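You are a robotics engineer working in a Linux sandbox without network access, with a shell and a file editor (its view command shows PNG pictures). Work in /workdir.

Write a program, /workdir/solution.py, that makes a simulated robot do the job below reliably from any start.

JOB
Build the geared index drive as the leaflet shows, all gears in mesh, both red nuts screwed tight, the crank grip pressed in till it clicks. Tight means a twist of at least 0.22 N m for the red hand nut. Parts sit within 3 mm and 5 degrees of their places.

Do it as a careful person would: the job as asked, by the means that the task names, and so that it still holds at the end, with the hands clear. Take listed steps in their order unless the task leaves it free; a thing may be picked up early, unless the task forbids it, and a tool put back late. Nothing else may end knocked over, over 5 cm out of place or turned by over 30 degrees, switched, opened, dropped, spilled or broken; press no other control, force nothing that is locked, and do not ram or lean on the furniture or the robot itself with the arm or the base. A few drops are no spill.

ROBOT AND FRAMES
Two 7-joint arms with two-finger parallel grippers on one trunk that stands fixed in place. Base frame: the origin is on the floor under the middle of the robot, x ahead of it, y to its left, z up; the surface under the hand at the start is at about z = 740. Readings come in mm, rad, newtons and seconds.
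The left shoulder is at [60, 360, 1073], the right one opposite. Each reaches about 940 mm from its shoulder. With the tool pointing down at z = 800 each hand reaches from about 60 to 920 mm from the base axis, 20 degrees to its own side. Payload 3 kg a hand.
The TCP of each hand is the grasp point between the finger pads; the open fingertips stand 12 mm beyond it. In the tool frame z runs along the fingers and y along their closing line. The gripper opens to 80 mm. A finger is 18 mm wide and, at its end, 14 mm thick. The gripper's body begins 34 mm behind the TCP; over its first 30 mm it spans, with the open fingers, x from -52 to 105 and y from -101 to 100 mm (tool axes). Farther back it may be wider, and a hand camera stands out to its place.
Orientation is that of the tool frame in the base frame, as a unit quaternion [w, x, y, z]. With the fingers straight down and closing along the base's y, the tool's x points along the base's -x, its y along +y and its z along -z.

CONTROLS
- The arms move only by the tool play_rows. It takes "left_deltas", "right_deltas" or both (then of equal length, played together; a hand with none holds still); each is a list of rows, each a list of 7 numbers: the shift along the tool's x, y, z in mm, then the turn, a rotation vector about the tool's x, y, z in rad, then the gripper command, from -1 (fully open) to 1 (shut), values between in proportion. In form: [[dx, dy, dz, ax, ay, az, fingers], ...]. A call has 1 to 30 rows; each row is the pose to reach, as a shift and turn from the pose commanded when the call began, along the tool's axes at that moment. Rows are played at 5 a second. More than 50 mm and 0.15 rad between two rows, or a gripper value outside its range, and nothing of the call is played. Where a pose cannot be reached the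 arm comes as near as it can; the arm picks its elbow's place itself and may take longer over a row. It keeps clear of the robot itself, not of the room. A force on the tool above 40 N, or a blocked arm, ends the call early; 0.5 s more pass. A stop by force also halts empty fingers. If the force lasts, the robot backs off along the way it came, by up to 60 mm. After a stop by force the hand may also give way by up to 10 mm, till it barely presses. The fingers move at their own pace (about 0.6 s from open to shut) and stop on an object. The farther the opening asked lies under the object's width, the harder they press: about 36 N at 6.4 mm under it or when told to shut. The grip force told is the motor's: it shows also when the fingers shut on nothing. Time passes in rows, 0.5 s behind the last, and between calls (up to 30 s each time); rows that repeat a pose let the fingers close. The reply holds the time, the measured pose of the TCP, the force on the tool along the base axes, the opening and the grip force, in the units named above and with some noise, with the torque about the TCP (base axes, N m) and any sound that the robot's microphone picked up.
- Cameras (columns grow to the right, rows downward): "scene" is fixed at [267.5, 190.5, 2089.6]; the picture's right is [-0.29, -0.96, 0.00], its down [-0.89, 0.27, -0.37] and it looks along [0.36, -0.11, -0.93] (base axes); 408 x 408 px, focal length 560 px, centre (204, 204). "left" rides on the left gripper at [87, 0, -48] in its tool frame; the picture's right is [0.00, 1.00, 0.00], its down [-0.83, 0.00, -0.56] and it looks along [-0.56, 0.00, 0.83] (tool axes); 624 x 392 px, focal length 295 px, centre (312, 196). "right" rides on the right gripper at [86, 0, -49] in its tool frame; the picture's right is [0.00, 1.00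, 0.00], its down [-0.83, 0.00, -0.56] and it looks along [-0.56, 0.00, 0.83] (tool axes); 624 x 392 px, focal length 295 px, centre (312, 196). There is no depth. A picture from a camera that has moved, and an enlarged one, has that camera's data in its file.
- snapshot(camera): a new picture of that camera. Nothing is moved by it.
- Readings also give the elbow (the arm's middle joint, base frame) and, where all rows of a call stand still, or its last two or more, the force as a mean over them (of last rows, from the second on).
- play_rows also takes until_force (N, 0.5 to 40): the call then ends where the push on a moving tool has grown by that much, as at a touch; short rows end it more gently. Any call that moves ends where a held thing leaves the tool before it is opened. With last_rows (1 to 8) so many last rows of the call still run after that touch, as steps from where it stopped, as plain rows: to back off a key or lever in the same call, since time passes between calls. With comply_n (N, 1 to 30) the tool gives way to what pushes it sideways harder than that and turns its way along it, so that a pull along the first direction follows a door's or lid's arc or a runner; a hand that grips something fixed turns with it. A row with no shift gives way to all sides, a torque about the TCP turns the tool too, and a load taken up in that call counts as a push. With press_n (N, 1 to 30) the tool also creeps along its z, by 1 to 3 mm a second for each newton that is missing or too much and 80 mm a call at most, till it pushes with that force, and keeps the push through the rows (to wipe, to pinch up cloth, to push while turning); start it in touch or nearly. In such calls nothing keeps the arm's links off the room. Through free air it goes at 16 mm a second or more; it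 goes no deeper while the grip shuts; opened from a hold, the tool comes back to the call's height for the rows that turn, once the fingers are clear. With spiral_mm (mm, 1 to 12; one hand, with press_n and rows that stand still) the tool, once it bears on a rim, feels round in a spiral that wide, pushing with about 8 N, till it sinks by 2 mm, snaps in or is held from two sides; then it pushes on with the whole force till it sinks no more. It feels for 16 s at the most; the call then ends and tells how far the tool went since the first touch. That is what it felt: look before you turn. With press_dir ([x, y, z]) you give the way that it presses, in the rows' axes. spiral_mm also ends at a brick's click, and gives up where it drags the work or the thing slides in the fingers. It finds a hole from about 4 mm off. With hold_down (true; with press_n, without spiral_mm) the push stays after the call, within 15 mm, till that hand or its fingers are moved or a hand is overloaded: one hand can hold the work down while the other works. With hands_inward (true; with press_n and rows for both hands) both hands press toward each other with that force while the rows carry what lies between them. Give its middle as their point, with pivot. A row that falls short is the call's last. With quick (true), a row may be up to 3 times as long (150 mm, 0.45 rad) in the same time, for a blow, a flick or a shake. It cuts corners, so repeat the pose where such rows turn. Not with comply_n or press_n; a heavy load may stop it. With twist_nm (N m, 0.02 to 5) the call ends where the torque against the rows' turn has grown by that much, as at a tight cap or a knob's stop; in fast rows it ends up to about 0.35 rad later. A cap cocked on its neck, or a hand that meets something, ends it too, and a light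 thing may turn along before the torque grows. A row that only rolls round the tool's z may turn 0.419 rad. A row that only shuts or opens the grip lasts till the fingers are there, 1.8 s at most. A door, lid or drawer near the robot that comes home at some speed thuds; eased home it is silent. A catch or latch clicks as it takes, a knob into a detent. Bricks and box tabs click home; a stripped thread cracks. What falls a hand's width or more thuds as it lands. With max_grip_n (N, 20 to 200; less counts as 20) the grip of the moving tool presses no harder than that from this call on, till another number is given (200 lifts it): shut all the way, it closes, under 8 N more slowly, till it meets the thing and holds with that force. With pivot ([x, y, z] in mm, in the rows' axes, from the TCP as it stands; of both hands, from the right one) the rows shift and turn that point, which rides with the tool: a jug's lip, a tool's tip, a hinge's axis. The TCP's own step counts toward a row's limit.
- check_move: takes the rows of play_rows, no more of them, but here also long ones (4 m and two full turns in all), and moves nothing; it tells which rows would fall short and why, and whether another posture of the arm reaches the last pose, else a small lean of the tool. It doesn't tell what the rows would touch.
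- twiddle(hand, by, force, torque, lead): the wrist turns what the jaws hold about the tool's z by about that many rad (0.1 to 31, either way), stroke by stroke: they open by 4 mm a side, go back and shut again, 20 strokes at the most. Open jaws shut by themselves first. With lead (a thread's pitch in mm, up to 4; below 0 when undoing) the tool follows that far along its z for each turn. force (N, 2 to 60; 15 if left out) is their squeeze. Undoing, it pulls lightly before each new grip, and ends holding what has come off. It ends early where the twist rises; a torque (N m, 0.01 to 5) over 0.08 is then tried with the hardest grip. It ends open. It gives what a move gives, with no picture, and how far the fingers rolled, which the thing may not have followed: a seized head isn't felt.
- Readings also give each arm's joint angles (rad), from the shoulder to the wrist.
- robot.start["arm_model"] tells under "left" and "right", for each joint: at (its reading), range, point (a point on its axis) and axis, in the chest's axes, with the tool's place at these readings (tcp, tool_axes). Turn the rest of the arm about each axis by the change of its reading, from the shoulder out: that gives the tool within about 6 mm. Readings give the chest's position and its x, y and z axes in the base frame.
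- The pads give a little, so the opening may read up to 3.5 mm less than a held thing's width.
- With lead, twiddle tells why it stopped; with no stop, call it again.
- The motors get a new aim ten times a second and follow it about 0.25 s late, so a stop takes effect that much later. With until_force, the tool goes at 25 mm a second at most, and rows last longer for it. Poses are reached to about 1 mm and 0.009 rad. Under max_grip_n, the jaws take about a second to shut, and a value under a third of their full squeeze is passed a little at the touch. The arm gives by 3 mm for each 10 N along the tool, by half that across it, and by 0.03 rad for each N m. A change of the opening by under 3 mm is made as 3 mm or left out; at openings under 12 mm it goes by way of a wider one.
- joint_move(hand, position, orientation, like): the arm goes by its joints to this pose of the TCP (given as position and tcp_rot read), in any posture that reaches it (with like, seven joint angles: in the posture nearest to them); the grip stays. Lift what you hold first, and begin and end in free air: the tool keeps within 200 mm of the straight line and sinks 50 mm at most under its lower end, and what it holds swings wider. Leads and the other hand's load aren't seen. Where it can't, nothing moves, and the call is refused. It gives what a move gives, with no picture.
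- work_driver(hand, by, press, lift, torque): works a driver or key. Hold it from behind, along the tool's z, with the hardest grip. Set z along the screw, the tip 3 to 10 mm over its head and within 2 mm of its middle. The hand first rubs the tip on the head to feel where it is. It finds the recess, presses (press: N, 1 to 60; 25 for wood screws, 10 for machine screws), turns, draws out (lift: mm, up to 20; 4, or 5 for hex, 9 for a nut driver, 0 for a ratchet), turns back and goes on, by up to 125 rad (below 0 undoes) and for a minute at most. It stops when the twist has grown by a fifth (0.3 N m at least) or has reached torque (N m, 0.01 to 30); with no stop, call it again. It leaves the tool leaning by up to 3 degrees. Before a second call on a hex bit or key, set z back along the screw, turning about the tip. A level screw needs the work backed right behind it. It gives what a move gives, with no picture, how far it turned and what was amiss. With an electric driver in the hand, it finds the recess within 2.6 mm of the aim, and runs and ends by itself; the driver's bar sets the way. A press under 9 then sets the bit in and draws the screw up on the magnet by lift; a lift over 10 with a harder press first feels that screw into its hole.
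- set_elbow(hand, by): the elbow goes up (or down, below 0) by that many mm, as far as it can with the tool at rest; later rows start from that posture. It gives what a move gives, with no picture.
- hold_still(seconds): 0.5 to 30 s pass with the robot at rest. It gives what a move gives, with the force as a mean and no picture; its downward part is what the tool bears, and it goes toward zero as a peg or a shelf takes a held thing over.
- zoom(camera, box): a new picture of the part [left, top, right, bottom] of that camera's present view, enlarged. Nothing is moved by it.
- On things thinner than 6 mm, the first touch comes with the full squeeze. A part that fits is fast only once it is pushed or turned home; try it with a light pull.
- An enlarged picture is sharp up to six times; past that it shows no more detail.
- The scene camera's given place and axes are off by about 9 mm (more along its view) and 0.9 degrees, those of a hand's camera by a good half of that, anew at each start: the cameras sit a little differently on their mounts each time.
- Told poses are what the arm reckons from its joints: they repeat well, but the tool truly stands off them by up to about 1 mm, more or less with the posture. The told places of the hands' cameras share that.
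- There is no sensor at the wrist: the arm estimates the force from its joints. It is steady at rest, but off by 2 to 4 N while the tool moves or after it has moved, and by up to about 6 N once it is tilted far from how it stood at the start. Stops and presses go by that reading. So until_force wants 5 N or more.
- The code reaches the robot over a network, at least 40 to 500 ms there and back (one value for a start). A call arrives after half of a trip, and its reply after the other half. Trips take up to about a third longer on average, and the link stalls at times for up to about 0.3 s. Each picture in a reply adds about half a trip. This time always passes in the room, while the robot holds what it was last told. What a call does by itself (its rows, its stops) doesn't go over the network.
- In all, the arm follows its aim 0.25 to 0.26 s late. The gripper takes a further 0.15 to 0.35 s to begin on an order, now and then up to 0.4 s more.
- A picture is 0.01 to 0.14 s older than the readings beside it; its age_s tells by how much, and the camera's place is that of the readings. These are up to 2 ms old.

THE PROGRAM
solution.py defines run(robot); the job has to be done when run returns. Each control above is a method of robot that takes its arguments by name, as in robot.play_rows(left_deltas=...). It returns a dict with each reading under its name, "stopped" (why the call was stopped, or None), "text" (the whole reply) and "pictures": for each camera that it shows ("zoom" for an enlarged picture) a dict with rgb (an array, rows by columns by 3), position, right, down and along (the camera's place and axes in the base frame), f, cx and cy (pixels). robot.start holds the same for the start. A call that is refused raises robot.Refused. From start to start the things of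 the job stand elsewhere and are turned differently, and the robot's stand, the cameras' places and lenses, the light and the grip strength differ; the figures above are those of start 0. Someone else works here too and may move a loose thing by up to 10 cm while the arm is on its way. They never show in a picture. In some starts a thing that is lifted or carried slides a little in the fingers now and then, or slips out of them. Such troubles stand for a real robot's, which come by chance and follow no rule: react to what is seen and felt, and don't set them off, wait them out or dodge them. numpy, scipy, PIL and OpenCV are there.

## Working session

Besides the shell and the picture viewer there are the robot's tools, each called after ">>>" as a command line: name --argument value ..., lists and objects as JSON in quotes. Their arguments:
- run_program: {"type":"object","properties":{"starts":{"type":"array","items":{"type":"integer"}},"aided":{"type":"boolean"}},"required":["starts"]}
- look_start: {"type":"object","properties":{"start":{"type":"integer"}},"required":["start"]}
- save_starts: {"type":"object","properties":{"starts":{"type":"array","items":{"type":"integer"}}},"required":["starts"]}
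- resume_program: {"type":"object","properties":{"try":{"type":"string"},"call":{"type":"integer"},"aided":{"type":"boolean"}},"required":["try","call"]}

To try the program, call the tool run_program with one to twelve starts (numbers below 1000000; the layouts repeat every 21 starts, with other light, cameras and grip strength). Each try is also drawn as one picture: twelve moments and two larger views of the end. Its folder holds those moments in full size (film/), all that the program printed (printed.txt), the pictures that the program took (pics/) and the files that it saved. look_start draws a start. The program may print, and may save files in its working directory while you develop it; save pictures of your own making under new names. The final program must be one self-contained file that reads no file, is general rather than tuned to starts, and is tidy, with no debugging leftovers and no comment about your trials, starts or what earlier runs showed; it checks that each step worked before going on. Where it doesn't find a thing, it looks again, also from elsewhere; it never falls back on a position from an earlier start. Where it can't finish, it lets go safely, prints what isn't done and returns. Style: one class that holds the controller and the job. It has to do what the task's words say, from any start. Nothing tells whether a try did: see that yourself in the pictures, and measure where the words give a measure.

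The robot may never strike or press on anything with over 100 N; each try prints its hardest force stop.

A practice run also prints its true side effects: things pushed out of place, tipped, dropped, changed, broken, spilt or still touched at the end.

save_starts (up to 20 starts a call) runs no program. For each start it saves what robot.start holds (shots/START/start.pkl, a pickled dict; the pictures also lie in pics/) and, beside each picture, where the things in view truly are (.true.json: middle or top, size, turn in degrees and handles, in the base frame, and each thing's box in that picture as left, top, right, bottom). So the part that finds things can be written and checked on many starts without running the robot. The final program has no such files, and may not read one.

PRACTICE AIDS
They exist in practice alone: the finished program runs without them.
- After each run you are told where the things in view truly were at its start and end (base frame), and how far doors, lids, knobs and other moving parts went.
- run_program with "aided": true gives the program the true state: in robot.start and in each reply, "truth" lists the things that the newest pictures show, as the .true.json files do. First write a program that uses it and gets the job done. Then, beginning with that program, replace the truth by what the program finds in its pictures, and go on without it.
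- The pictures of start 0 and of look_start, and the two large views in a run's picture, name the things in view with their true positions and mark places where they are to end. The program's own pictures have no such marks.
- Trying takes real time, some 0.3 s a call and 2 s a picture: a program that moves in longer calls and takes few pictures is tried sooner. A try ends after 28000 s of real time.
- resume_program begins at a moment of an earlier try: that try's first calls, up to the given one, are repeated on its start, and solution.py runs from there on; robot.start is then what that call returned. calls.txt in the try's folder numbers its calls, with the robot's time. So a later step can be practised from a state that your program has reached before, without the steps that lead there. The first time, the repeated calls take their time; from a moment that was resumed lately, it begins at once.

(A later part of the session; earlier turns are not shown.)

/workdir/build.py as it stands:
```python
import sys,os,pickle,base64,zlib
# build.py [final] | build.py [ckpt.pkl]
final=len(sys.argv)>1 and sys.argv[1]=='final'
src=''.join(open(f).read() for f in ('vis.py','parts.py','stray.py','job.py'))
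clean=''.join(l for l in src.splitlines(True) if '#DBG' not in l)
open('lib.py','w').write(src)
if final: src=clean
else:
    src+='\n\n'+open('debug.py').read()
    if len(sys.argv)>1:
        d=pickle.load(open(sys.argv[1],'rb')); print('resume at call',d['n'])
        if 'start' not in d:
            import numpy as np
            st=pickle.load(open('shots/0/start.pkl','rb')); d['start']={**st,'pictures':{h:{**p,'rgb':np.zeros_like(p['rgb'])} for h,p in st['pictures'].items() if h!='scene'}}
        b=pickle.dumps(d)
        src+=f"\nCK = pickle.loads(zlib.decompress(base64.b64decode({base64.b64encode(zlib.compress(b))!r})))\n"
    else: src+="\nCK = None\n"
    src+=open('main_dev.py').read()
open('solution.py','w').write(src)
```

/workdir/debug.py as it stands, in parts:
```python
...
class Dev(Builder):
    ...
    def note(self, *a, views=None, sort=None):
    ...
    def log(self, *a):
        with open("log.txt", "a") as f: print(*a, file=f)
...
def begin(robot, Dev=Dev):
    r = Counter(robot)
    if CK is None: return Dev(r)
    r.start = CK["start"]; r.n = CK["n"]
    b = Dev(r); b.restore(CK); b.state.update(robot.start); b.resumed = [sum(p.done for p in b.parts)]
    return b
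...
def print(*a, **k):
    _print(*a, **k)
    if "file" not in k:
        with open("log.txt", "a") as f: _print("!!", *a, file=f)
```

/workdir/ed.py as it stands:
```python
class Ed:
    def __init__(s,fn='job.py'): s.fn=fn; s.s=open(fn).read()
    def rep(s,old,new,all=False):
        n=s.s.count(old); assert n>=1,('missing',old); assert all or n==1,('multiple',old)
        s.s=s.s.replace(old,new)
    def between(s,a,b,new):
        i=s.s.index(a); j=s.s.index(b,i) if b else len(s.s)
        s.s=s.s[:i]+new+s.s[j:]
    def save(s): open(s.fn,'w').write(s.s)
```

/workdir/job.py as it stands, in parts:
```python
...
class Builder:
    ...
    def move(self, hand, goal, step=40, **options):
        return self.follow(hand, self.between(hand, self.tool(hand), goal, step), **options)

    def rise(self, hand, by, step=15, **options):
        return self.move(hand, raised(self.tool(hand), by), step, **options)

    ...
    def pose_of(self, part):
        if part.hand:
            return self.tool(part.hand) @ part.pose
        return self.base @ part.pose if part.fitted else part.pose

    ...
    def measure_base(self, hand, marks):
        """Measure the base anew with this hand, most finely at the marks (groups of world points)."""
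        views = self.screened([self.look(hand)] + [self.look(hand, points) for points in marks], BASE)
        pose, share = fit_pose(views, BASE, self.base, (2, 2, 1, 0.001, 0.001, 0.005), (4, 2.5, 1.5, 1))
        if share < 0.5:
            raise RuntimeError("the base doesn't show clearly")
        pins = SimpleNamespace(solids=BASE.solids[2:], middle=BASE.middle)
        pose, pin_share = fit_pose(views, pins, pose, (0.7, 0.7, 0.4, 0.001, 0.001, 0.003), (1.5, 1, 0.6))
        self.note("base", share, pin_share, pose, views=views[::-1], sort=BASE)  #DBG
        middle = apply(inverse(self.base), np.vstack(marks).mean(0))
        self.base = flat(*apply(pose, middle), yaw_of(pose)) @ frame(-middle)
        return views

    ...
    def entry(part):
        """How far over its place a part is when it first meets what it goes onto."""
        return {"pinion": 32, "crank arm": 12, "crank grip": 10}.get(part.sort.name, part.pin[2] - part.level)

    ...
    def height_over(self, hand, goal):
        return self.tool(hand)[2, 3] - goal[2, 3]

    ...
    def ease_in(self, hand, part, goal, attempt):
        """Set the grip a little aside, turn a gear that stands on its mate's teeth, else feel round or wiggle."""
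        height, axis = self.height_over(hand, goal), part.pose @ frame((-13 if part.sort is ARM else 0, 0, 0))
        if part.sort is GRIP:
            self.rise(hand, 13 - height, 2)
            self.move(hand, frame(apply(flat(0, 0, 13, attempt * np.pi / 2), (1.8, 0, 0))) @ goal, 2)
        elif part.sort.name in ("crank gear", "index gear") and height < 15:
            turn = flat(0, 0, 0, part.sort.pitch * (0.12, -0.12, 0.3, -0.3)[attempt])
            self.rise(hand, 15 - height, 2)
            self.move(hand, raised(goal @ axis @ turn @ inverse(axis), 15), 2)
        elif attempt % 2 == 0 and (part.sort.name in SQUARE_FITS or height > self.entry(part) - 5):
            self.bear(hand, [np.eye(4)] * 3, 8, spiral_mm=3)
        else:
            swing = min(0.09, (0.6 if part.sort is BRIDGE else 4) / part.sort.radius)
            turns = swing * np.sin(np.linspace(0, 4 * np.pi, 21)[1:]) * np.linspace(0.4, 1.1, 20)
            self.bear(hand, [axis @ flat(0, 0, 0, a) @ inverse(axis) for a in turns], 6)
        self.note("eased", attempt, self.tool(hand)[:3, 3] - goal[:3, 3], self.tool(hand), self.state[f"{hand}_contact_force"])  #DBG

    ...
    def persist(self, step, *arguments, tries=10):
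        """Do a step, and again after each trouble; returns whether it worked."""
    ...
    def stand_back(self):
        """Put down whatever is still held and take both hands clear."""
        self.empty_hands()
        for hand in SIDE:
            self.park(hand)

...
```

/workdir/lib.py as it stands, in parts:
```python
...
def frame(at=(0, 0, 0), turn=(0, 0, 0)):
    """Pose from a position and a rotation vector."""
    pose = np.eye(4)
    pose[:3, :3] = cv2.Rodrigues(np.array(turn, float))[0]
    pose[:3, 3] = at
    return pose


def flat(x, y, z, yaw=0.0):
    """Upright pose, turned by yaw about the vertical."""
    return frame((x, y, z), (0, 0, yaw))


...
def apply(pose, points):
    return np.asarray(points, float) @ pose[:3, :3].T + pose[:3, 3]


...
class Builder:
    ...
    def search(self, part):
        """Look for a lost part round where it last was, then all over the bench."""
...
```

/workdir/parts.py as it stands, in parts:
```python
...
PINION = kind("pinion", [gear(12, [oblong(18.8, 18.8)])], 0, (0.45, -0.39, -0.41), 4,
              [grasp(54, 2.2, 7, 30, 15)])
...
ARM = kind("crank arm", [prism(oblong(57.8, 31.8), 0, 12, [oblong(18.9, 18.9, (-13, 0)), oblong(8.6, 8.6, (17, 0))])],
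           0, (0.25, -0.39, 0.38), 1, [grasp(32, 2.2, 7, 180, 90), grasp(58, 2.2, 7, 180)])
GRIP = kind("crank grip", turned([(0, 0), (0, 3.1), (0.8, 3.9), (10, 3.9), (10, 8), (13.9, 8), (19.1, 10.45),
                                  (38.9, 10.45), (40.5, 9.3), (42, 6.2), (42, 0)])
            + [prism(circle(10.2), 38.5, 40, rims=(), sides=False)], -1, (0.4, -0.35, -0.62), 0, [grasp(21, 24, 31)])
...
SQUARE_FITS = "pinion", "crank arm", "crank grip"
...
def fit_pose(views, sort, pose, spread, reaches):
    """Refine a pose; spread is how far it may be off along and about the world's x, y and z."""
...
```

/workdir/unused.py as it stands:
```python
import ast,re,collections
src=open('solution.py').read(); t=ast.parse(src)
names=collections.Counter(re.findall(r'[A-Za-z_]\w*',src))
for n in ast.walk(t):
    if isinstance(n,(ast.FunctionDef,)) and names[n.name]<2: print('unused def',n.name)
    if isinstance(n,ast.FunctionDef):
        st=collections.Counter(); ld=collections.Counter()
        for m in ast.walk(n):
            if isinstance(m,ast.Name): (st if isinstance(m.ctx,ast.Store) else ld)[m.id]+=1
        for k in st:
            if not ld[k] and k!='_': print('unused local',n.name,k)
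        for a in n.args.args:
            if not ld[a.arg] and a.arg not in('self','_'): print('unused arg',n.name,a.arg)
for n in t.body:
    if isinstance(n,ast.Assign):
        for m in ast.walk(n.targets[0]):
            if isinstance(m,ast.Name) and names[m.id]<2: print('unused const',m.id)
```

```bash
cd /workdir && grep -n "lined up\|lowered\|eased\|Trouble\|pressed\|hold \|fitted" runs/030_start148/log.txt | cut -c1-260 | tail -70
```

```text
93:[184 322s] o016 fitted middle gear 0.89 <751.2 112.6 766.7 yaw 179.9 lean 0.0> local <-43.8 22.2 8.5 yaw -90.2 lean 0.0> 1
100:[198 344s] o019 fitted middle gear 0.87 <751.5 113.1 766.5 yaw 179.8 lean 0.0> local <-44.7 20.1 8.1 yaw -90.1 lean 0.0> 1
101:[201 348s] o020 hold crank gear 0.78 <689.2 148.3 819.9 yaw 15.3 lean 0.1> moved [-0.07 -0.86  0.15] [ 0.1   0.08 -0.13] width 17.30
105:[205 351s]  lined up [-0.2   1.05 38.63] [-0.19  0.01  0.02] short 0
106:[207 357s]  lowered [-0.2   0.45  0.13] [2.2, -0.7, 2.9] [0.09, 0.38, -0.15]
107:[211 360s] o021 fitted crank gear 0.85 <688.7 149.3 766.7 yaw 15.3 lean 0.0> local <-80.9 -42.7 8.2 yaw 105.3 lean 0.0> 1
114:[224 382s] o023 hold pinion 0.94 <577.1 7.2 761.8 yaw 105.3 lean 0.7> moved [ 0.09 -0.97 -0.21] [ 0.17  0.36 -0.44] width 52.80
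120:[242 412s] o025 fitted middle gear 0.68 <751.7 113.5 766.5 yaw 179.5 lean 0.0> local <-45.1 20.4 8.0 yaw -90.4 lean 0.0> 11
121:[245 417s] o026 hold pinion 0.93 <751.8 113.1 827.6 yaw 89.0 lean 0.0> moved [ 0.35 -0.29 -0.11] [ 0.05 -0.04  0.39] width 52.80
125:[249 420s]  lined up [-0.19 -0.13 34.1 ] [-0.02 -0.01 -0.08] short 0
127:[251 425s]  lowered [ 0.61 -0.33 11.4 ] [1.5, -1.6, 1.4] [0.15, 0.18, -0.01]
129:[252 429s]  eased 0 [-0.59 -0.13  0.1 ] <751.2 113.7 792.7 yaw 134.5 lean 179.2> [1.0, -2.4, 2.4]
130:[256 433s] o027 fitted pinion 0.88 <751.8 113.1 778.5 yaw 89.5 lean 0.0> local <-44.8 20.4 20.1 yaw 179.6 lean 0.0> 1
137:[272 462s] o030 fitted pinion 0.68 <750.8 112.8 778.5 yaw 90.0 lean 0.0> local <-44.6 20.2 20.0 yaw 180.0 lean 0.0> 16
138:[276 468s] o031 hold index gear 0.89 <750.9 28.0 851.4 yaw 42.7 lean 0.2> moved [-0.42 -0.66  0.07] [-1.4   0.11 -6.7 ] width 27.40
142:[280 480s]  lined up [-0.03 -0.2  33.98] [-0.06  0.21  0.31] short 0
143:[282 485s]  lowered [ 0.37  0.3  -0.02] [0.0, -0.9, -0.3] [0.08, -0.05, 0.11]
144:[286 489s] o032 fitted index gear 0.92 <750.5 28.9 779.7 yaw 36.4 lean 0.0> local <39.2 20.0 21.2 yaw 126.4 lean 0.0> 1
150:[300 519s] o034 fitted crank gear 0.72 <689.5 149.2 766.4 yaw 15.2 lean 0.0> local <-81.1 -41.0 7.9 yaw 105.2 lean 0.0> 1
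151:[303 522s] o035 hold crank arm 0.78 <687.3 161.4 823.9 yaw 104.6 lean 0.2> moved [-0.69  0.8  -0.25] [ 0.03 -0.13  0.29] width 31.20
155:[307 526s]  lined up [-0.15  0.01 14.43] [ 0.18  0.04 -0.13] short 0
157:[308 528s]  lowered [-0.25  0.11 11.23] [3.3, 0.8, 2.1] [0.03, 0.4, 0.04]
159:[309 532s]  eased 0 [-0.45  1.61 -0.17] <685.8 164.2 809.1 yaw 105.3 lean 179.6> [-0.5, -2.3, 0.6]
160:[313 536s] o036 fitted crank arm 0.89 <686.2 161.9 793.8 yaw 104.7 lean 0.8> local <-93.8 -44.3 35.3 yaw -165.3 lean 0.8> 1
166:[326 558s] o038 fitted crank arm 0.89 <686.7 162.2 793.5 yaw 105.0 lean 1.6> local <-94.0 -43.8 35.0 yaw -165.0 lean 1.6> 1
167:[329 562s] o039 hold crank grip 0.80 <682.8 179.2 824.9 yaw -45.1 lean 0.5> moved [-0.23 -0.19 -0.6 ] [-0.04 -0.45 -0.  ] width 19.60
171:[333 565s]  lined up [-0.1  -0.67 12.2 ] [ 0.05 -0.06 -0.18] short 0
173:[335 568s]  lowered [0.5  0.03 6.9 ] [0.8, 0.4, 1.8] [0.02, 0.16, -0.08]
174:[337 571s]  eased 0 [ 2.1   0.03 13.  ] <684.0 179.5 844.7 yaw 165.3 lean 179.4> [1.1, -1.8, -0.2]
176:[338 573s]  lowered [2.9  0.73 7.3 ] [0.6, 1.5, 3.5] [-0.02, 0.01, -0.13]
177:[340 575s]  eased 1 [-0.2   2.03 13.  ] <681.7 181.5 844.7 yaw 165.1 lean 179.5> [1.3, -1.9, -0.2]
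179:[341 577s]  lowered [0.9  2.23 5.  ] [0.5, -1.9, 1.3] [0.09, -0.02, -0.1]
180:[343 580s]  eased 2 [-1.3  -0.17 13.3 ] <680.6 179.3 845.0 yaw 165.6 lean 179.5> [2.1, -0.4, -0.8]
182:[344 581s]  lowered [-0.8   0.43  5.6 ] [-0.4, 0.0, 1.4] [-0.06, -0.02, -0.08]
183:[346 584s]  eased 3 [-0.3  -0.87 12.9 ] <681.6 178.6 844.6 yaw 165.1 lean 179.5> [0.3, -1.2, -0.7]
185:[347 585s]  lowered [-0.   -0.97  7.5 ] [1.0, 0.2, 2.1] [0.03, 0.05, -0.15]
187:!! Trouble: the crank grip didn't go down
189:[352 592s] o040 fitted crank arm 0.92 <686.7 161.0 793.8 yaw 105.8 lean 5.2> local <-92.8 -43.9 35.3 yaw -164.2 lean 5.2> 1
190:[355 596s] o041 hold crank grip 0.82 <682.5 177.5 823.1 yaw -44.0 lean 0.1> moved [ 0.02 -0.03 -0.02] [ 0.07 -0.01  0.  ] width 19.60
194:[359 599s]  lined up [ 0.62 -0.14 12.42] [-0.13 -0.04  0.25] short 0
196:[361 602s]  lowered [1.12 0.96 7.12] [2.2, -1.1, 1.5] [0.07, 0.38, -0.18]
197:[363 604s]  eased 0 [ 2.32 -0.34 12.32] <683.9 177.9 844.0 yaw 165.9 lean 179.5> [-1.5, -2.1, -0.3]
199:[364 606s]  lowered [2.82 0.36 7.82] [0.6, 1.4, 2.3] [0.04, 0.06, -0.14]
200:[366 608s]  eased 1 [ 0.32  1.76 12.32] <681.9 180.0 844.0 yaw 166.0 lean 179.5> [0.9, -2.8, 0.3]
202:[367 610s]  lowered [0.72 2.26 6.22] [1.5, -1.1, 1.7] [0.13, 0.09, 0.02]
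203:[369 613s]  eased 2 [-1.38  0.06 12.62] <680.2 178.3 844.3 yaw 166.4 lean 179.5> [-0.6, 0.5, 1.4]
205:[370 614s]  lowered [-1.38  1.16  6.82] [-1.1, 1.8, 1.5] [-0.04, -0.16, -0.09]
206:[372 617s]  eased 3 [ 0.32 -2.04 12.22] <681.9 176.2 843.9 yaw 166.6 lean 179.3> [0.7, -1.1, -1.6]
208:[373 619s]  lowered [ 0.82 -0.94  8.02] [-0.5, -1.9, 1.8] [0.26, -0.14, -0.14]
210:!! Trouble: the crank grip didn't go down
218:[390 656s] o042 fitted crank arm 0.95 <686.9 161.4 794.0 yaw 104.8 lean 5.1> local <-93.3 -43.6 35.5 yaw -165.2 lean 5.1> 1
219:[393 659s] o043 hold crank grip 0.80 <682.0 177.8 824.2 yaw -45.3 lean 1.8> moved [ 0.97 -0.05 -0.08] [ 0.04  1.83 -0.01] width 19.60
223:[397 662s]  lined up [-0.77  0.7  12.8 ] [ 0.08  0.15 -0.15] short 0
224:[399 666s]  lowered [0.33 0.5  0.3 ] [0.8, -0.7, 3.5] [-0.02, 0.08, 0.02]
226:[400 669s]  pressed 13 <682.9 179.6 829.6 yaw 165.2 lean 178.5> -2.00 [-3.0, 1.4, 14.0]
228:[415 694s] o044 fitted crank arm 0.91 <686.5 161.8 794.2 yaw 103.0 lean 4.3> local <-93.7 -44.0 35.7 yaw -167.0 lean 4.3> 1
232:[427 714s] o046 fitted crank arm 0.91 <686.3 161.8 794.4 yaw 104.0 lean 4.6> local <-93.7 -44.2 35.9 yaw -166.0 lean 4.6> 1
235:[438 733s] o048 fitted crank arm 0.92 <685.9 161.9 794.4 yaw 104.2 lean 4.4> local <-93.8 -44.6 36.0 yaw -165.9 lean 4.4> 1
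241:[450 755s] o050 fitted crank arm 0.62 <688.0 162.3 794.6 yaw 96.1 lean 3.4> local <-94.2 -42.6 36.2 yaw -173.9 lean 3.4> 7
245:[462 777s] o052 fitted crank arm 0.71 <688.8 162.5 794.8 yaw 91.5 lean 3.5> local <-94.3 -41.7 36.3 yaw -178.5 lean 3.5> 5
249:[474 798s] o054 fitted crank arm 0.67 <690.1 162.4 794.7 yaw 85.9 lean 3.6> local <-94.2 -40.4 36.2 yaw 175.9 lean 3.6> 3
253:[486 819s] o056 fitted crank arm 0.77 <690.0 162.6 794.5 yaw 85.7 lean 2.5> local <-94.5 -40.6 36.0 yaw 175.6 lean 2.5> 3
258:[498 841s] o058 fitted crank arm 0.91 <686.8 162.2 794.4 yaw 100.4 lean 4.1> local <-94.1 -43.7 36.0 yaw -169.6 lean 4.1> 1
262:[510 862s] o060 fitted crank arm 0.90 <686.5 162.5 794.5 yaw 102.0 lean 4.0> local <-94.3 -44.0 36.0 yaw -168.0 lean 4.0> 1
267:[522 883s] o062 fitted crank arm 0.92 <685.6 161.8 794.4 yaw 105.7 lean 3.8> local <-93.7 -44.9 35.9 yaw -164.3 lean 3.8> 1
271:[534 904s] o064 fitted crank arm 0.89 <684.7 161.8 794.3 yaw 109.3 lean 3.5> local <-93.7 -45.8 35.8 yaw -160.7 lean 3.5> 1
275:[546 925s] o066 fitted crank arm 0.82 <684.2 161.8 794.3 yaw 111.8 lean 2.9> local <-93.7 -46.3 35.8 yaw -158.2 lean 2.9> 1
280:[558 946s] o068 fitted crank arm 0.94 <684.4 162.0 794.2 yaw 109.7 lean 3.1> local <-93.9 -46.1 35.7 yaw -160.3 lean 3.1> 1
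284:[570 967s] o070 fitted crank arm 0.83 <685.0 161.9 794.2 yaw 108.4 lean 3.0> local <-93.8 -45.5 35.7 yaw -161.6 lean 3.0> 1
288:[582 988s] o072 fitted crank arm 0.84 <685.0 162.0 794.1 yaw 107.7 lean 2.8> local <-93.9 -45.5 35.7 yaw -162.3 lean 2.8> 1
```

```bash
cd /workdir && python - <<'E'
import glob,re
for f in sorted(glob.glob('runs/02[3-9]_*/log.txt')+glob.glob('runs/030_*/log.txt')):
    L=open(f).read().splitlines()
    out=[];on=False
    for l in L:
        if 'hold crank grip' in l: on=True; out.append('|')
        elif ' hold ' in l: on=False
        if on and ' lowered ' in l:
            m=re.search(r'lowered \[([^\]]*)\]',l); v=[float(x) for x in m.group(1).split()]
            out.append('(%.1f %.1f %.1f)'%tuple(v))
        if on and 'Trouble' in l: out.append(l.split('Trouble:')[1].strip()[-20:])
    if out: print(f.split('/')[1],' '.join(out))
E
grep -n "GRIP\b" parts.py | head; grep -n -A8 "^GRIP" parts.py
```

```text
026_start105 | (0.6 -0.3 0.0)
026_start106 | (0.4 0.7 6.2)
026_start107 | (0.3 0.1 -0.8)
026_start109 | (0.4 0.0 0.4)
026_start110 | (1.7 0.1 7.7) (2.0 -0.1 7.7) (0.7 1.6 1.5)
026_start111 | (0.2 1.1 3.7) nk grip didn't click doesn't show clearly doesn't show clearly doesn't show clearly doesn't show clearly doesn't show clearly doesn't show clearly doesn't show clearly doesn't show clearly doesn't show clearly |
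026_start112 | (0.1 -0.4 -0.2)
026_start113 | (0.7 -0.4 0.1)
026_start114 | (0.4 0.6 -0.2)
027_start111 | ank arm isn't seated | (-0.1 -0.5 -0.6)
029_start126 | (0.4 0.0 0.3)
029_start127 | (0.4 1.0 10.5) (3.2 0.7 10.4) (1.1 1.8 8.2) (-1.3 -0.6 9.0) (1.3 -0.9 9.7)  grip didn't go down | (-0.5 0.9 4.5) (1.8 0.4 6.7) (0.7 1.8 1.1)
029_start128 | (0.9 -0.3 0.9)
029_start129 | (0.1 -0.4 0.2)
029_start130 | (-0.2 -0.1 -0.3)
029_start131 | (0.4 0.5 -0.2)
029_start132 | (-0.3 0.1 -0.6)
029_start133 | (0.2 0.1 -0.5)
029_start134 | (0.5 -0.2 7.0) (2.6 1.6 7.5) (0.7 0.9 1.8)
029_start135 | (0.4 0.1 -0.4)
029_start136 | (0.4 -0.2 0.5)
030_start148 | (0.5 0.0 6.9) (2.9 0.7 7.3) (0.9 2.2 5.0) (-0.8 0.4 5.6) (-0.0 -1.0 7.5)  grip didn't go down | (1.1 1.0 7.1) (2.8 0.4 7.8) (0.7 2.3 6.2) (-1.4 1.2 6.8) (0.8 -0.9 8.0)  grip didn't go down | (0.3 0.5 0.3)
030_start150 | (0.6 0.2 0.3)
030_start151 | (0.3 0.6 5.9) (2.9 1.3 8.0) (1.0 1.5 2.1)
92:GRIP = kind("crank grip", turned([(0, 0), (0, 3.1), (0.8, 3.9), (10, 3.9), (10, 8), (13.9, 8), (19.1, 10.45),
92:GRIP = kind("crank grip", turned([(0, 0), (0, 3.1), (0.8, 3.9), (10, 3.9), (10, 8), (13.9, 8), (19.1, 10.45),
93-                                  (38.9, 10.45), (40.5, 9.3), (42, 6.2), (42, 0)])
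94-            + [prism(circle(10.2), 38.5, 40, rims=(), sides=False)], -1, (0.4, -0.35, -0.62), 0, [grasp(21, 24, 31)])
95-
96-# The fitted crank arm hangs down a little at its outer end.
97-DROOP = frame((-13, 0, 6), (0, 0.066, 0)) @ frame((13, 0, -6))
98-
99-SQUARE_FITS = "pinion", "crank arm", "crank grip"
100-SLEEVES = "white spacer", "blue spacer", "pillar"
```

```bash
cd /workdir && ls runs/030_start148/*.pkl | grep -v "/o0" ; ls runs/029_start127/*.pkl | grep -v "/o[0-9]"; cat main_std.py; cat main_crank.py; cat debug.py | head -90
```

```text
runs/030_start148/ckA.pkl
runs/030_start148/tr0348.pkl
runs/030_start148/tr0374.pkl
runs/029_start127/ck00.pkl
runs/029_start127/ck01.pkl
runs/029_start127/ck02.pkl
runs/029_start127/ck03.pkl
runs/029_start127/ck04.pkl
runs/029_start127/ck05.pkl
runs/029_start127/ck06.pkl
runs/029_start127/ck07.pkl
runs/029_start127/ck08.pkl
runs/029_start127/ck09.pkl
runs/029_start127/ck10.pkl
runs/029_start127/ck11.pkl
runs/029_start127/ck12.pkl
runs/029_start127/ck13.pkl
runs/029_start127/ck14.pkl
runs/029_start127/tr0387.pkl
runs/029_start127/tr0596.pkl
def run(robot):
    b = begin(robot)
    try:
        b.run()
    except Exception:
        print(traceback.format_exc())
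def run(robot):
    global CRANK_TURN
    b = begin(robot)
    try:
        b.persist(b.survey, tries=3)
        for k in (0, 1, 2, 3, 4, 5, 6, 12, 13):
            b.persist(b.fit, b.parts[k])
        b.save("ckA")
        for t in (160, 195, 205, 195):
            CRANK_TURN = np.radians(t)
            b.note("TARGET", t)
            b.persist(b.true_crank, "left", b.parts[13], tries=1)
        b.stand_back()
    except Exception:
        print(traceback.format_exc())
import pickle, time, base64, zlib, traceback
np.set_printoptions(suppress=True, precision=2, linewidth=250)
def _fmt(a):
    if isinstance(a, np.ndarray) and a.shape == (4, 4):
        return f"<{a[0,3]:.1f} {a[1,3]:.1f} {a[2,3]:.1f} yaw {np.degrees(yaw_of(a)):.1f} lean {np.degrees(lean_of(a)):.1f}>"
    if isinstance(a, (float, np.floating)): return f"{a:.2f}"
    return str(a).replace("np.float64", "").replace("np.float32", "").replace("array", "")
class Dev(Builder):
    count = 0; calls = 0; t0 = time.time(); out = []
    def note(self, *a, views=None, sort=None):
        tag = ""
        if views:
            Dev.count += 1
            pose = next(x for x in a if isinstance(x, np.ndarray) and x.shape == (4, 4))
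            v = views[0]; img = v.image.clip(0, 255).astype(np.uint8).copy()
            for p in visible_edges(v, sort.solids, pose)[1]:
                cv2.circle(img, tuple(int(t) for t in np.round(p * 16)), 10, (255, 0, 255), -1, cv2.LINE_AA, 4)
            tag = f"o{Dev.count:03d}"
            cv2.imwrite(f"{tag}_{a[0]}_{sort.name.replace(' ', '_')}.jpg", img[..., ::-1])
            pickle.dump(dict(tag=a[0], sort=sort.name, pose=pose, views=[dict(image=cv2.imencode('.png', w.image.clip(0,255).round().astype(np.uint8))[1], told=w.told, pose=w.pose, f=w.f, centre=w.centre, size=w.size, tool=w.tool) for w in views],
                             width=dict(left=self.opening('left'), right=self.opening('right')), state=self.dump()), open(f"{tag}.pkl", "wb"))
        self.log(f"[{self.robot.n} {self.state['clock']:.0f}s]", tag, *map(_fmt, a))
    def log(self, *a):
        with open("log.txt", "a") as f: print(*a, file=f)
    def dump(self):
        ps = [dict((k, v) for k, v in vars(p).items() if k not in ("sort", "mate", "pin", "level")) for p in self.parts + [self.board]]
        return dict(parts=ps, n=self.robot.n, **{k: getattr(self, k) for k in KEEP})
    def checkpoint(self, part):
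        i = -1 if part is None else [p is part for p in self.parts].index(True)
        if self.resumed and i < self.resumed[0]: return
        self.save(f"ck{i + 1:02d}")
    resumed = None
    def survey(self):
        if not self.resumed or self.bench is None: super().survey()
    def make_room(self):
        if not self.resumed or not self.parts[0].done: super().make_room()
    def save(self, name):
        pickle.dump(dict(self.dump(), start=slim(self.robot.start)), open(name + ".pkl", "wb"))
        self.note("CHECKPOINT", name, f"real {time.time() - Dev.t0:.0f}s")
    def recover(self, attempt):
        if attempt: self.save(f"tr{self.robot.n:04d}")
        super().recover(attempt)
    def restore(self, d):
        for k in KEEP:
            if k in d: setattr(self, k, d[k])
        for p, q in zip(self.parts + [self.board], d["parts"]): vars(p).update({"done": q["fitted"], "doubts": [], **q})
KEEP = ("active", "jaw", "mount", "lens", "base", "bench", "leaflet", "arms", "felt", "looks", "mishaps")
def slim(start):
    return {**start, "pictures": {h: {**p, "rgb": np.zeros_like(p["rgb"])} for h, p in start["pictures"].items() if h != "scene"}}
def begin(robot, Dev=Dev):
    r = Counter(robot)
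    if CK is None: return Dev(r)
    r.start = CK["start"]; r.n = CK["n"]
    b = Dev(r); b.restore(CK); b.state.update(robot.start); b.resumed = [sum(p.done for p in b.parts)]
    return b
class Counter:
    def __init__(s, robot): s.r = robot; s.n = 0; s.start = robot.start; s.Refused = robot.Refused
    def __getattr__(s, k):
        f = getattr(s.r, k)
        def g(**kw):
            s.n += 1
            r = f(**kw)
            h = kw.get("hand") or kw.get("camera") or ("left" if "left_deltas" in kw else "right")
            if h in SIDE and h + "_position" in r:
                rows = kw.get(h + "_deltas")
                with open("trace.txt", "a") as o: print(s.n, k, h, r["clock"], r[h + "_position"], "F", r[h + "_contact_force"], "M", r[h + "_moment"], "w", r[h + "_gripper_width"], r[h + "_finger_force"], "q", r[h + "_joint angles"], (len(rows), np.round(rows[-1], 2).tolist()) if rows else "", {a: b for a, b in kw.items() if "deltas" not in a}, (r["stopped"] or "")[:70], file=o)
            if r.get("truth") and k in ("zoom", "snapshot"):
                with open("truth.txt", "a") as o: print(s.n, "; ".join(f"{t['name']} {t['centre']} y{t['yaw']:.0f} t{t['tilt']}" for t in r["truth"] if "centre" in t), file=o)
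            extra = [l for l in r["text"].split("\n") if l != r["stopped"] and not l.startswith(("stops so far", "clock", "left_", "right_", "chest", "left joints", "right joints", "taken")) and "f, cx and cy" not in l]
            if extra or r["stopped"]:
                with open("log.txt", "a") as o: print(f"   <{s.n} {k}>", r["stopped"], extra, file=o)
            return r
        return g
_print = print
def print(*a, **k):
    _print(*a, **k)
    if "file" not in k:
        with open("log.txt", "a") as f: _print("!!", *a, file=f)
```

```bash
cd /workdir && cp job.py job_v6.py && python - <<'E'
from ed import Ed
e=Ed('job.py')
e.rep('''        """Set the grip a little aside, turn a gear that stands on its mate's teeth, else feel round or wiggle."""
        height, axis = self.height_over(hand, goal), part.pose @ frame((-13 if part.sort is ARM else 0, 0, 0))
        if part.sort is GRIP:
            self.rise(hand, 13 - height, 2)
            self.move(hand, frame(apply(flat(0, 0, 13, attempt * np.pi / 2), (1.8, 0, 0))) @ goal, 2)
''','''        """Set the grip a little aside, turn a gear that stands on its mate's teeth, else feel round or wiggle."""
        height, axis = self.height_over(hand, goal), part.pose @ frame((-13 if part.sort is ARM else 0, 0, 0))
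        if part.sort is GRIP and (height > 6.4 or attempt == 2):
            aside = self.pose_of(part.mate)[:2, :2] @ ((1.3, 0), (0.3, 1.3), (0.3, -1.3), (-1.3, 0))[attempt]
            self.rise(hand, 13 - height, 2)
            self.move(hand, frame((*aside, 13)) @ goal, 2)
''')
e.rep('''        elif attempt % 2 == 0 and (part.sort.name in SQUARE_FITS or height > self.entry(part) - 5):
''','''        elif attempt % 2 == 0 and (part.sort in (PINION, ARM) or height > max(6.4, self.entry(part) - 5)):
''')
e.rep('''        pose, pin_share = fit_pose(views, pins, pose, (0.7, 0.7, 0.4, 0.001, 0.001, 0.003), (1.5, 1, 0.6))
        self.note("base", share, pin_share, pose,''','''        pose, _ = fit_pose(views, pins, pose, (0.7, 0.7, 0.4, 0.001, 0.001, 0.003), (1.5, 1, 0.6))
        self.note("base", share, _, pose,''')
e.save()
E
grep -n "^def kind" -A22 parts.py; grep -n "STUD\b.*=\|AXLE.*=" parts.py
```

```text
44:def kind(name, solids, face, colour, folds, grasps=()):
45-    """A sort of thing. face indexes the solid whose top is looked for; it looks the same in folds turns (0: round)."""
46-    cloud = surface_points(solids)
47-    corners = len(solids[face].outline)
48-    pitch = 2 * np.pi / (corners // 10 if corners > 100 else max(2, folds))
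49-    height, radius = max(solid.high for solid in solids), norm(cloud[:, :2]).max()
50-    return SimpleNamespace(name=name, solids=solids, face=solids[face], colour=np.array(colour), folds=folds,
51-                           pitch=pitch, grasps=grasps, cloud=cloud, height=height, radius=radius,
52-                           middle=np.array([0, 0, height / 2]), extent=np.hypot(radius, height / 2))
53-
54-
55-# Pins of the base, from the middle of its top: x, y, height.
56-LEFT_STUD, MIDDLE_AXLE, INDEX_AXLE, RIGHT_STUD = (-112, 20, 72), (-45, 20, 52), (39, 20, 52), (118, 20, 72)
57-CRANK_AXLE = (-81, -42.35, 44)
58-PINS = LEFT_STUD, MIDDLE_AXLE, INDEX_AXLE, RIGHT_STUD, CRANK_AXLE
59-BASE_HEIGHT, BOARD_HEIGHT = 18.0, 9.0
60-BORE = circle(4.2)
61-
62-# Colours are log(R/G), log(B/G) and log brightness, each less the bench top's.
63-BASE = kind("base", [prism(oblong(315.9, 206.3), -18, -6.2, sides=False),
64-                     prism(oblong(289.4, 179.7), -6.2, -0.5, rims=(1,), sides=False)]
65-            + [prism(circle(4, pin[:2]), 0, pin[2] - 1) for pin in PINS]
66-            + [ring_mark(3, pin[2], pin[:2]) for pin in PINS], 0, (0.26, -0.45, 0.45), 1)
56:LEFT_STUD, MIDDLE_AXLE, INDEX_AXLE, RIGHT_STUD = (-112, 20, 72), (-45, 20, 52), (39, 20, 52), (118, 20, 72)
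57:CRANK_AXLE = (-81, -42.35, 44)
```

```bash
cd /workdir && python - <<'E'
from ed import Ed
e=Ed('job.py')
e.rep('''        if part.sort is GRIP and (height > 6.4 or attempt == 2):
''','''        on_top = part.sort.name in ("pinion", "crank arm") or height > max(6.4, self.entry(part) - 5)
        if part.sort is GRIP and (on_top or attempt == 2):
''')
e.rep('''        elif attempt % 2 == 0 and (part.sort in (PINION, ARM) or height > max(6.4, self.entry(part) - 5)):
''','''        elif on_top and attempt % 2 == 0:
''')
e.save()
E
cat > main_dev.py <<'E'
def run(robot):
    b = begin(robot)
    try:
        b.persist(b.fit, b.parts[13])
        b.stand_back()
    except Exception:
        print(traceback.format_exc())
E
python build.py runs/029_start127/ck13.pkl; python build.py runs/030_start148/tr0348.pkl
```

```text
resume at call 561
resume at call 348
```

>>> resume_program --try "030_start148" --call 348

```text
start 148: the program ran to its end; ended at 656 s after 44 calls; force stops 0; side effects: none; picture: runs/031_start148/film.png
truly, at the start (base frame, mm): short white spacer middle [564.0, 281.0, 753.0], turned -95.0 degrees; short white spacer middle [569.0, 341.0, 753.0], turned -95.0 degrees; tall blue spacer middle [574.0, 401.0, 759.0], turned -95.0 degrees; middle gear middle [680.0, -161.0, 752.0], turned -79.0 degrees; crank gear middle [823.0, 317.0, 760.0], turned -86.0 degrees; walnut pinion middle [575.0, -316.0, 746.0], turned -94.0 degrees; marked index gear middle [811.0, -330.0, 752.0], turned -109.0 degrees; beech pillar middle [628.0, 276.0, 771.0], turned -95.0 degrees; beech pillar middle [633.0, 336.0, 771.0], turned -95.0 degrees; cherry bridge middle [865.0, 87.0, 746.0], turned -91.0 degrees; crank arm middle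 [761.0, 431.0, 746.0], turned -73.0 degrees; red hand nut middle [819.0, -124.0, 749.0], turned -72.0 degrees; red hand nut middle [801.0, -212.0, 749.0], turned -72.0 degrees; crank grip middle [638.0, 395.0, 771.0], turned -95.0 degrees; peg board middle [601.0, 341.0, 751.0], turned -95.0 degrees; drive base middle [730.0, 70.0, 785.0], turned -90.0 degrees
truly, at the end (base frame, mm): middle gear middle [751.0, 113.0, 778.0], turned 91.0 degrees; crank gear middle [689.0, 150.0, 786.0], turned -76.0 degrees; walnut pinion middle [751.0, 113.0, 784.0], turned -89.0 degrees; marked index gear middle [751.0, 30.0, 791.0], turned -84.0 degrees; beech pillar middle [628.0, 275.0, 771.0], turned -95.0 degrees; beech pillar middle [633.0, 335.0, 771.0], turned -95.0 degrees; cherry bridge middle [865.0, 87.0, 746.0], turned -91.0 degrees; crank arm middle [685.0, 163.0, 800.0], turned 104.0 degrees; red hand nut middle [819.0, -124.0, 749.0], turned -72.0 degrees; red hand nut middle [801.0, -212.0, 749.0], turned -72.0 degrees; crank grip middle [681.0, 180.0, 816.0], turned -139.0 degrees; peg board middle [601.0, 340.0, 751.0], turned -95.0 degrees
```

```bash
cd /workdir && cut -c1-220 runs/031_start148/log.txt; python build.py runs/029_start127/ck13.pkl
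```

```text
[351 590s] o001 fitted crank arm 0.94 <686.2 161.1 793.7 yaw 105.8 lean 5.2> local <-93.0 -44.3 35.2 yaw -164.2 lean 5.2> 1
[354 594s] o002 hold crank grip 0.82 <681.7 177.9 823.6 yaw -43.8 lean 0.1> moved [-0.   -0.03 -0.  ] [ 0.05 -0.04  0.  ] width 19.60
[356 596s]    close 17 [ 0.1  -0.06 16.6 ] [ 0.11 -0.11  0.04]
[357 596s]    close 14.50 [-0.1  -0.06 14.5 ] [ 0.11 -0.11  0.04]
[358 597s]    close 12.50 [-0.   -0.26 13.6 ] [ 0.11 -0.11  0.04]
[358 597s]  lined up [-0.07 -0.33 13.6 ] [ 0.11 -0.11  0.04] short 0
   <360 play_rows> stopped in row 4 (left hand): the force on the tool changed by as much as was asked; the commanded pose now lies on the row's line, as far along as the tool got []
[360 600s]  lowered [0.13 0.27 7.4 ] [0.5, 0.0, 1.9] [0.05, 0.16, -0.14]
[362 603s]  eased 0 [-0.47  1.07 14.  ] <680.7 179.5 845.7 yaw 166.2 lean 179.4> [-0.2, -0.8, 1.1]
[363 604s]  lowered [-0.17  1.07  0.8 ] [-1.8, -0.1, 4.4] [0.0, -0.02, -0.09]
[364 608s]  pressed 13 <682.0 179.9 829.9 yaw 166.2 lean 179.7> -1.80 [-0.7, 2.9, 13.4]
   <365 play_rows> None ['heard: snap']
[365 611s]  pressed 16 <682.3 180.2 828.9 yaw 166.0 lean 179.8> -2.80 [-1.8, 4.0, 15.6]
[372 623s]  tip -0.45 [-1.5, -1.4, 3.4] -0.82
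[379 633s] o003 fitted crank arm 0.90 <685.9 161.9 793.9 yaw 103.7 lean 3.7> local <-93.7 -44.6 35.4 yaw -166.3 lean 3.7> 1
[380 633s] o004 lean 0.99 <682.0 178.6 795.3 yaw 103.7 lean 3.6> local <-110.5 -48.6 36.8 yaw -166.4 lean 3.6>
[383 642s]  tip -0.71 [-0.3, -1.4, 5.7] 1.32
[390 652s] o005 fitted crank arm 0.90 <685.9 161.8 793.8 yaw 103.7 lean 4.6> local <-93.7 -44.6 35.4 yaw -166.3 lean 4.6> 1
[391 652s] o006 lean 0.99 <681.8 178.9 795.2 yaw 103.7 lean 2.8> local <-110.8 -48.7 36.8 yaw -166.3 lean 2.8>
resume at call 561
```

>>> resume_program --try "029_start127" --call 561

```text
start 127: the program ran to its end; ended at 1458 s after 47 calls; force stops 0; side effects: none; picture: runs/032_start127/film.png
truly, at the start (base frame, mm): short white spacer middle [563.0, 281.0, 753.0], turned -95.0 degrees; short white spacer middle [568.0, 341.0, 753.0], turned -95.0 degrees; tall blue spacer middle [573.0, 401.0, 759.0], turned -95.0 degrees; middle gear middle [680.0, -161.0, 752.0], turned -79.0 degrees; crank gear middle [823.0, 317.0, 760.0], turned -86.0 degrees; walnut pinion middle [575.0, -316.0, 746.0], turned -94.0 degrees; marked index gear middle [811.0, -330.0, 752.0], turned -109.0 degrees; beech pillar middle [628.0, 276.0, 771.0], turned -95.0 degrees; beech pillar middle [633.0, 336.0, 771.0], turned -95.0 degrees; cherry bridge middle [864.0, 87.0, 746.0], turned -91.0 degrees; crank arm middle [761.0, 431.0, 746.0], turned -73.0 degrees; red hand nut middle [819.0, -124.0, 749.0], turned -72.0 degrees; red hand nut middle [801.0, -211.0, 749.0], turned -72.0 degrees; crank grip middle [638.0, 396.0, 771.0], turned -95.0 degrees; peg board middle [601.0, 341.0, 751.0], turned -95.0 degrees; drive base middle [730.0, 70.0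, 785.0], turned -90.0 degrees
truly, at the end (base frame, mm): middle gear middle [749.0, 114.0, 778.0], turned 90.0 degrees; crank gear middle [687.0, 150.0, 786.0], turned -77.0 degrees; walnut pinion middle [749.0, 114.0, 784.0], turned -90.0 degrees; marked index gear middle [749.0, 30.0, 791.0], turned -71.0 degrees; beech pillar middle [750.0, -49.0, 780.0], turned -154.0 degrees; beech pillar middle [749.0, 181.0, 780.0], turned -110.0 degrees; cherry bridge middle [750.0, 66.0, 809.0], turned -90.0 degrees; crank arm middle [684.0, 163.0, 800.0], turned 103.0 degrees; red hand nut middle [749.0, -49.0, 824.0], turned -116.0 degrees; red hand nut middle [749.0, 181.0, 824.0], turned -52.0 degrees; crank grip middle [680.0, 180.0, 816.0], turned -116.0 degrees; peg board middle [601.0, 340.0, 751.0], turned -95.0 degrees
```

```bash
cd /workdir && cut -c1-220 runs/032_start127/log.txt | grep -v close; cp main_std.py main_dev.py; python build.py final && python -c "import solution" && awk 'length>120' solution.py | head; python unused.py; grep -n "#" solution.py; wc -l solution.py
```

```text
[561 1375s]  direct crank grip 0.08 left 0 <639.1 395.0 785.9 yaw -179.9 lean 180.0>
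[564 1380s] o001 relocate crank grip 0.76 <639.2 394.5 749.8 yaw 0.1 lean 0.0>
[569 1387s]  gripped 3.39 19.90 22.80 [0.3, -1.7, 1.0]
[574 1398s] o002 fitted crank arm 0.91 <683.9 161.2 793.3 yaw 105.1 lean 2.8> local <-92.4 -47.1 35.2 yaw -164.8 lean 2.8> 1
[578 1401s] o003 hold crank grip 0.72 <677.4 177.6 822.6 yaw -15.1 lean 1.0> moved [ 1.98 -0.16  0.48] [-0.24 -1.02 -0.  ] width 19.90
[582 1406s]  lined up [-0.36  0.17 12.95] [-0.03 -0.12  0.13] short 0
   <584 play_rows> stopped in row 5 (left hand): the force on the tool changed by as much as was asked; the commanded pose now lies on the row's line, as far along as the tool got []
[584 1410s]  lowered [0.84 0.97 8.65] [0.0, 0.2, 1.3] [0.15, 0.15, 0.16]
[586 1412s]  eased 0 [-0.16  1.07 13.35] <681.7 178.9 845.2 yaw 165.5 lean 178.6> [1.0, 0.0, 0.2]
[587 1414s]  lowered [0.64 1.67 3.15] [-1.9, 0.2, 8.7] [-0.09, 0.14, 0.23]
[588 1419s]  eased 1 [0.74 1.87 3.05] <682.6 179.7 834.9 yaw 165.5 lean 178.6> [-1.3, 0.1, 5.2]
[589 1420s]  lowered [1.24 2.07 2.35] [-2.2, 1.0, 12.1] [0.0, 0.07, 0.08]
[590 1423s]  pressed 13 <683.6 180.0 833.3 yaw 165.6 lean 178.8> 1.45 [-1.2, 1.2, 14.2]
[591 1427s]  pressed 16 <683.9 179.8 832.2 yaw 165.7 lean 178.9> 0.35 [-1.8, 2.2, 15.8]
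   <592 play_rows> None ['heard: snap']
[592 1430s]  pressed 20 <684.0 180.7 826.2 yaw 165.9 lean 179.0> -5.65 [-3.6, 5.2, 20.2]
[599 1444s]  tip -0.08 [-0.2, 0.8, 5.2] -0.23
[606 1454s] o004 fitted crank arm 0.88 <684.3 161.7 793.4 yaw 102.2 lean 3.2> local <-92.9 -46.8 35.3 yaw -167.7 lean 3.2> 1
[607 1454s] o005 lean 0.99 <680.8 178.8 794.8 yaw 102.2 lean 1.8> local <-110.0 -50.3 36.7 yaw -167.7 lean 1.8>
unused arg model view
unused def __init__
16:# ---------------------------------------------------------------- poses (4 x 4, mm)
62:# ---------------------------------------------------------------- shapes
165:# ---------------------------------------------------------------- pictures
293:# ---------------------------------------------------------------- the kit
345:# Pins of the base, from the middle of its top: x, y, height.
352:# Colours are log(R/G), log(B/G) and log brightness, each less the bench top's.
386:# The fitted crank arm hangs down a little at its outer end.
396:# The greatest lean in degrees from which a part rights itself, then the leans at which it stays lying.
401:# ---------------------------------------------------------------- finding things
535:# ---------------------------------------------------------------- finding things that have fallen
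692:# ---------------------------------------------------------------- the hand
842:# ---------------------------------------------------------------- the job
882:    # ------------------------------------------------------------ arms
1059:    # ------------------------------------------------------------ what stands where
1108:    # ------------------------------------------------------------ looking
1446:    # ------------------------------------------------------------ planning
1570:    # ------------------------------------------------------------ handling
2034 solution.py
```

```bash
cd /workdir && grep -n "def model" -B6 -A8 solution.py | head -90; grep -n "model(" solution.py
```

```text
482-
483-def fit_pose(views, sort, pose, spread, reaches):
484-    """Refine a pose; spread is how far it may be off along and about the world's x, y and z."""
485-    spread = np.array(spread, float)
486-    free, middle = np.flatnonzero(spread), frame(apply(pose, sort.middle))
487-
488:    def model(x, view=None):
489-        change = np.zeros(6)
490-        change[free] = x
491-        return middle @ frame(change[:3], change[3:]) @ inverse(middle) @ pose
492-
493-    x, share = fit_edges(views, sort.solids, model, spread[free], reaches)
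494-    return model(x), share
495-
496-
--
817-
818-def fit_held(view, sort, pose, rock=0.01):
819-    """Refine the pose of a part between the pads, which leave it free to slide and swivel."""
820-    pads = view.tool @ frame((0, 0, 6))
821-    hold = inverse(pads) @ pose
822-
823:    def model(change, _=None):
824-        return pads @ frame(change[:3], change[3:]) @ hold
825-
826-    spread = (2, 0.7, 2, rock, 0.06, 0.04 if sort.folds else 0.001)
827-    change, share = fit_edges([view], sort.solids, model, spread, (3, 2, 1, 0.6, 0.4))
828-    return model(change), share
829-
830-
831-def slipped_poses(view, sort, hold):
259:    model(x, view) gives the shape's pose in that view; x starts at zero, within about spread.
269:            pose = model(x, view)
277:            moved = [project(view, apply(model(x + d, view), points)) - pixels for d in np.diag(spread * 1e-3)]
488:    def model(x, view=None):
494:    return model(x), share
823:    def model(change, _=None):
828:    return model(change), share
```

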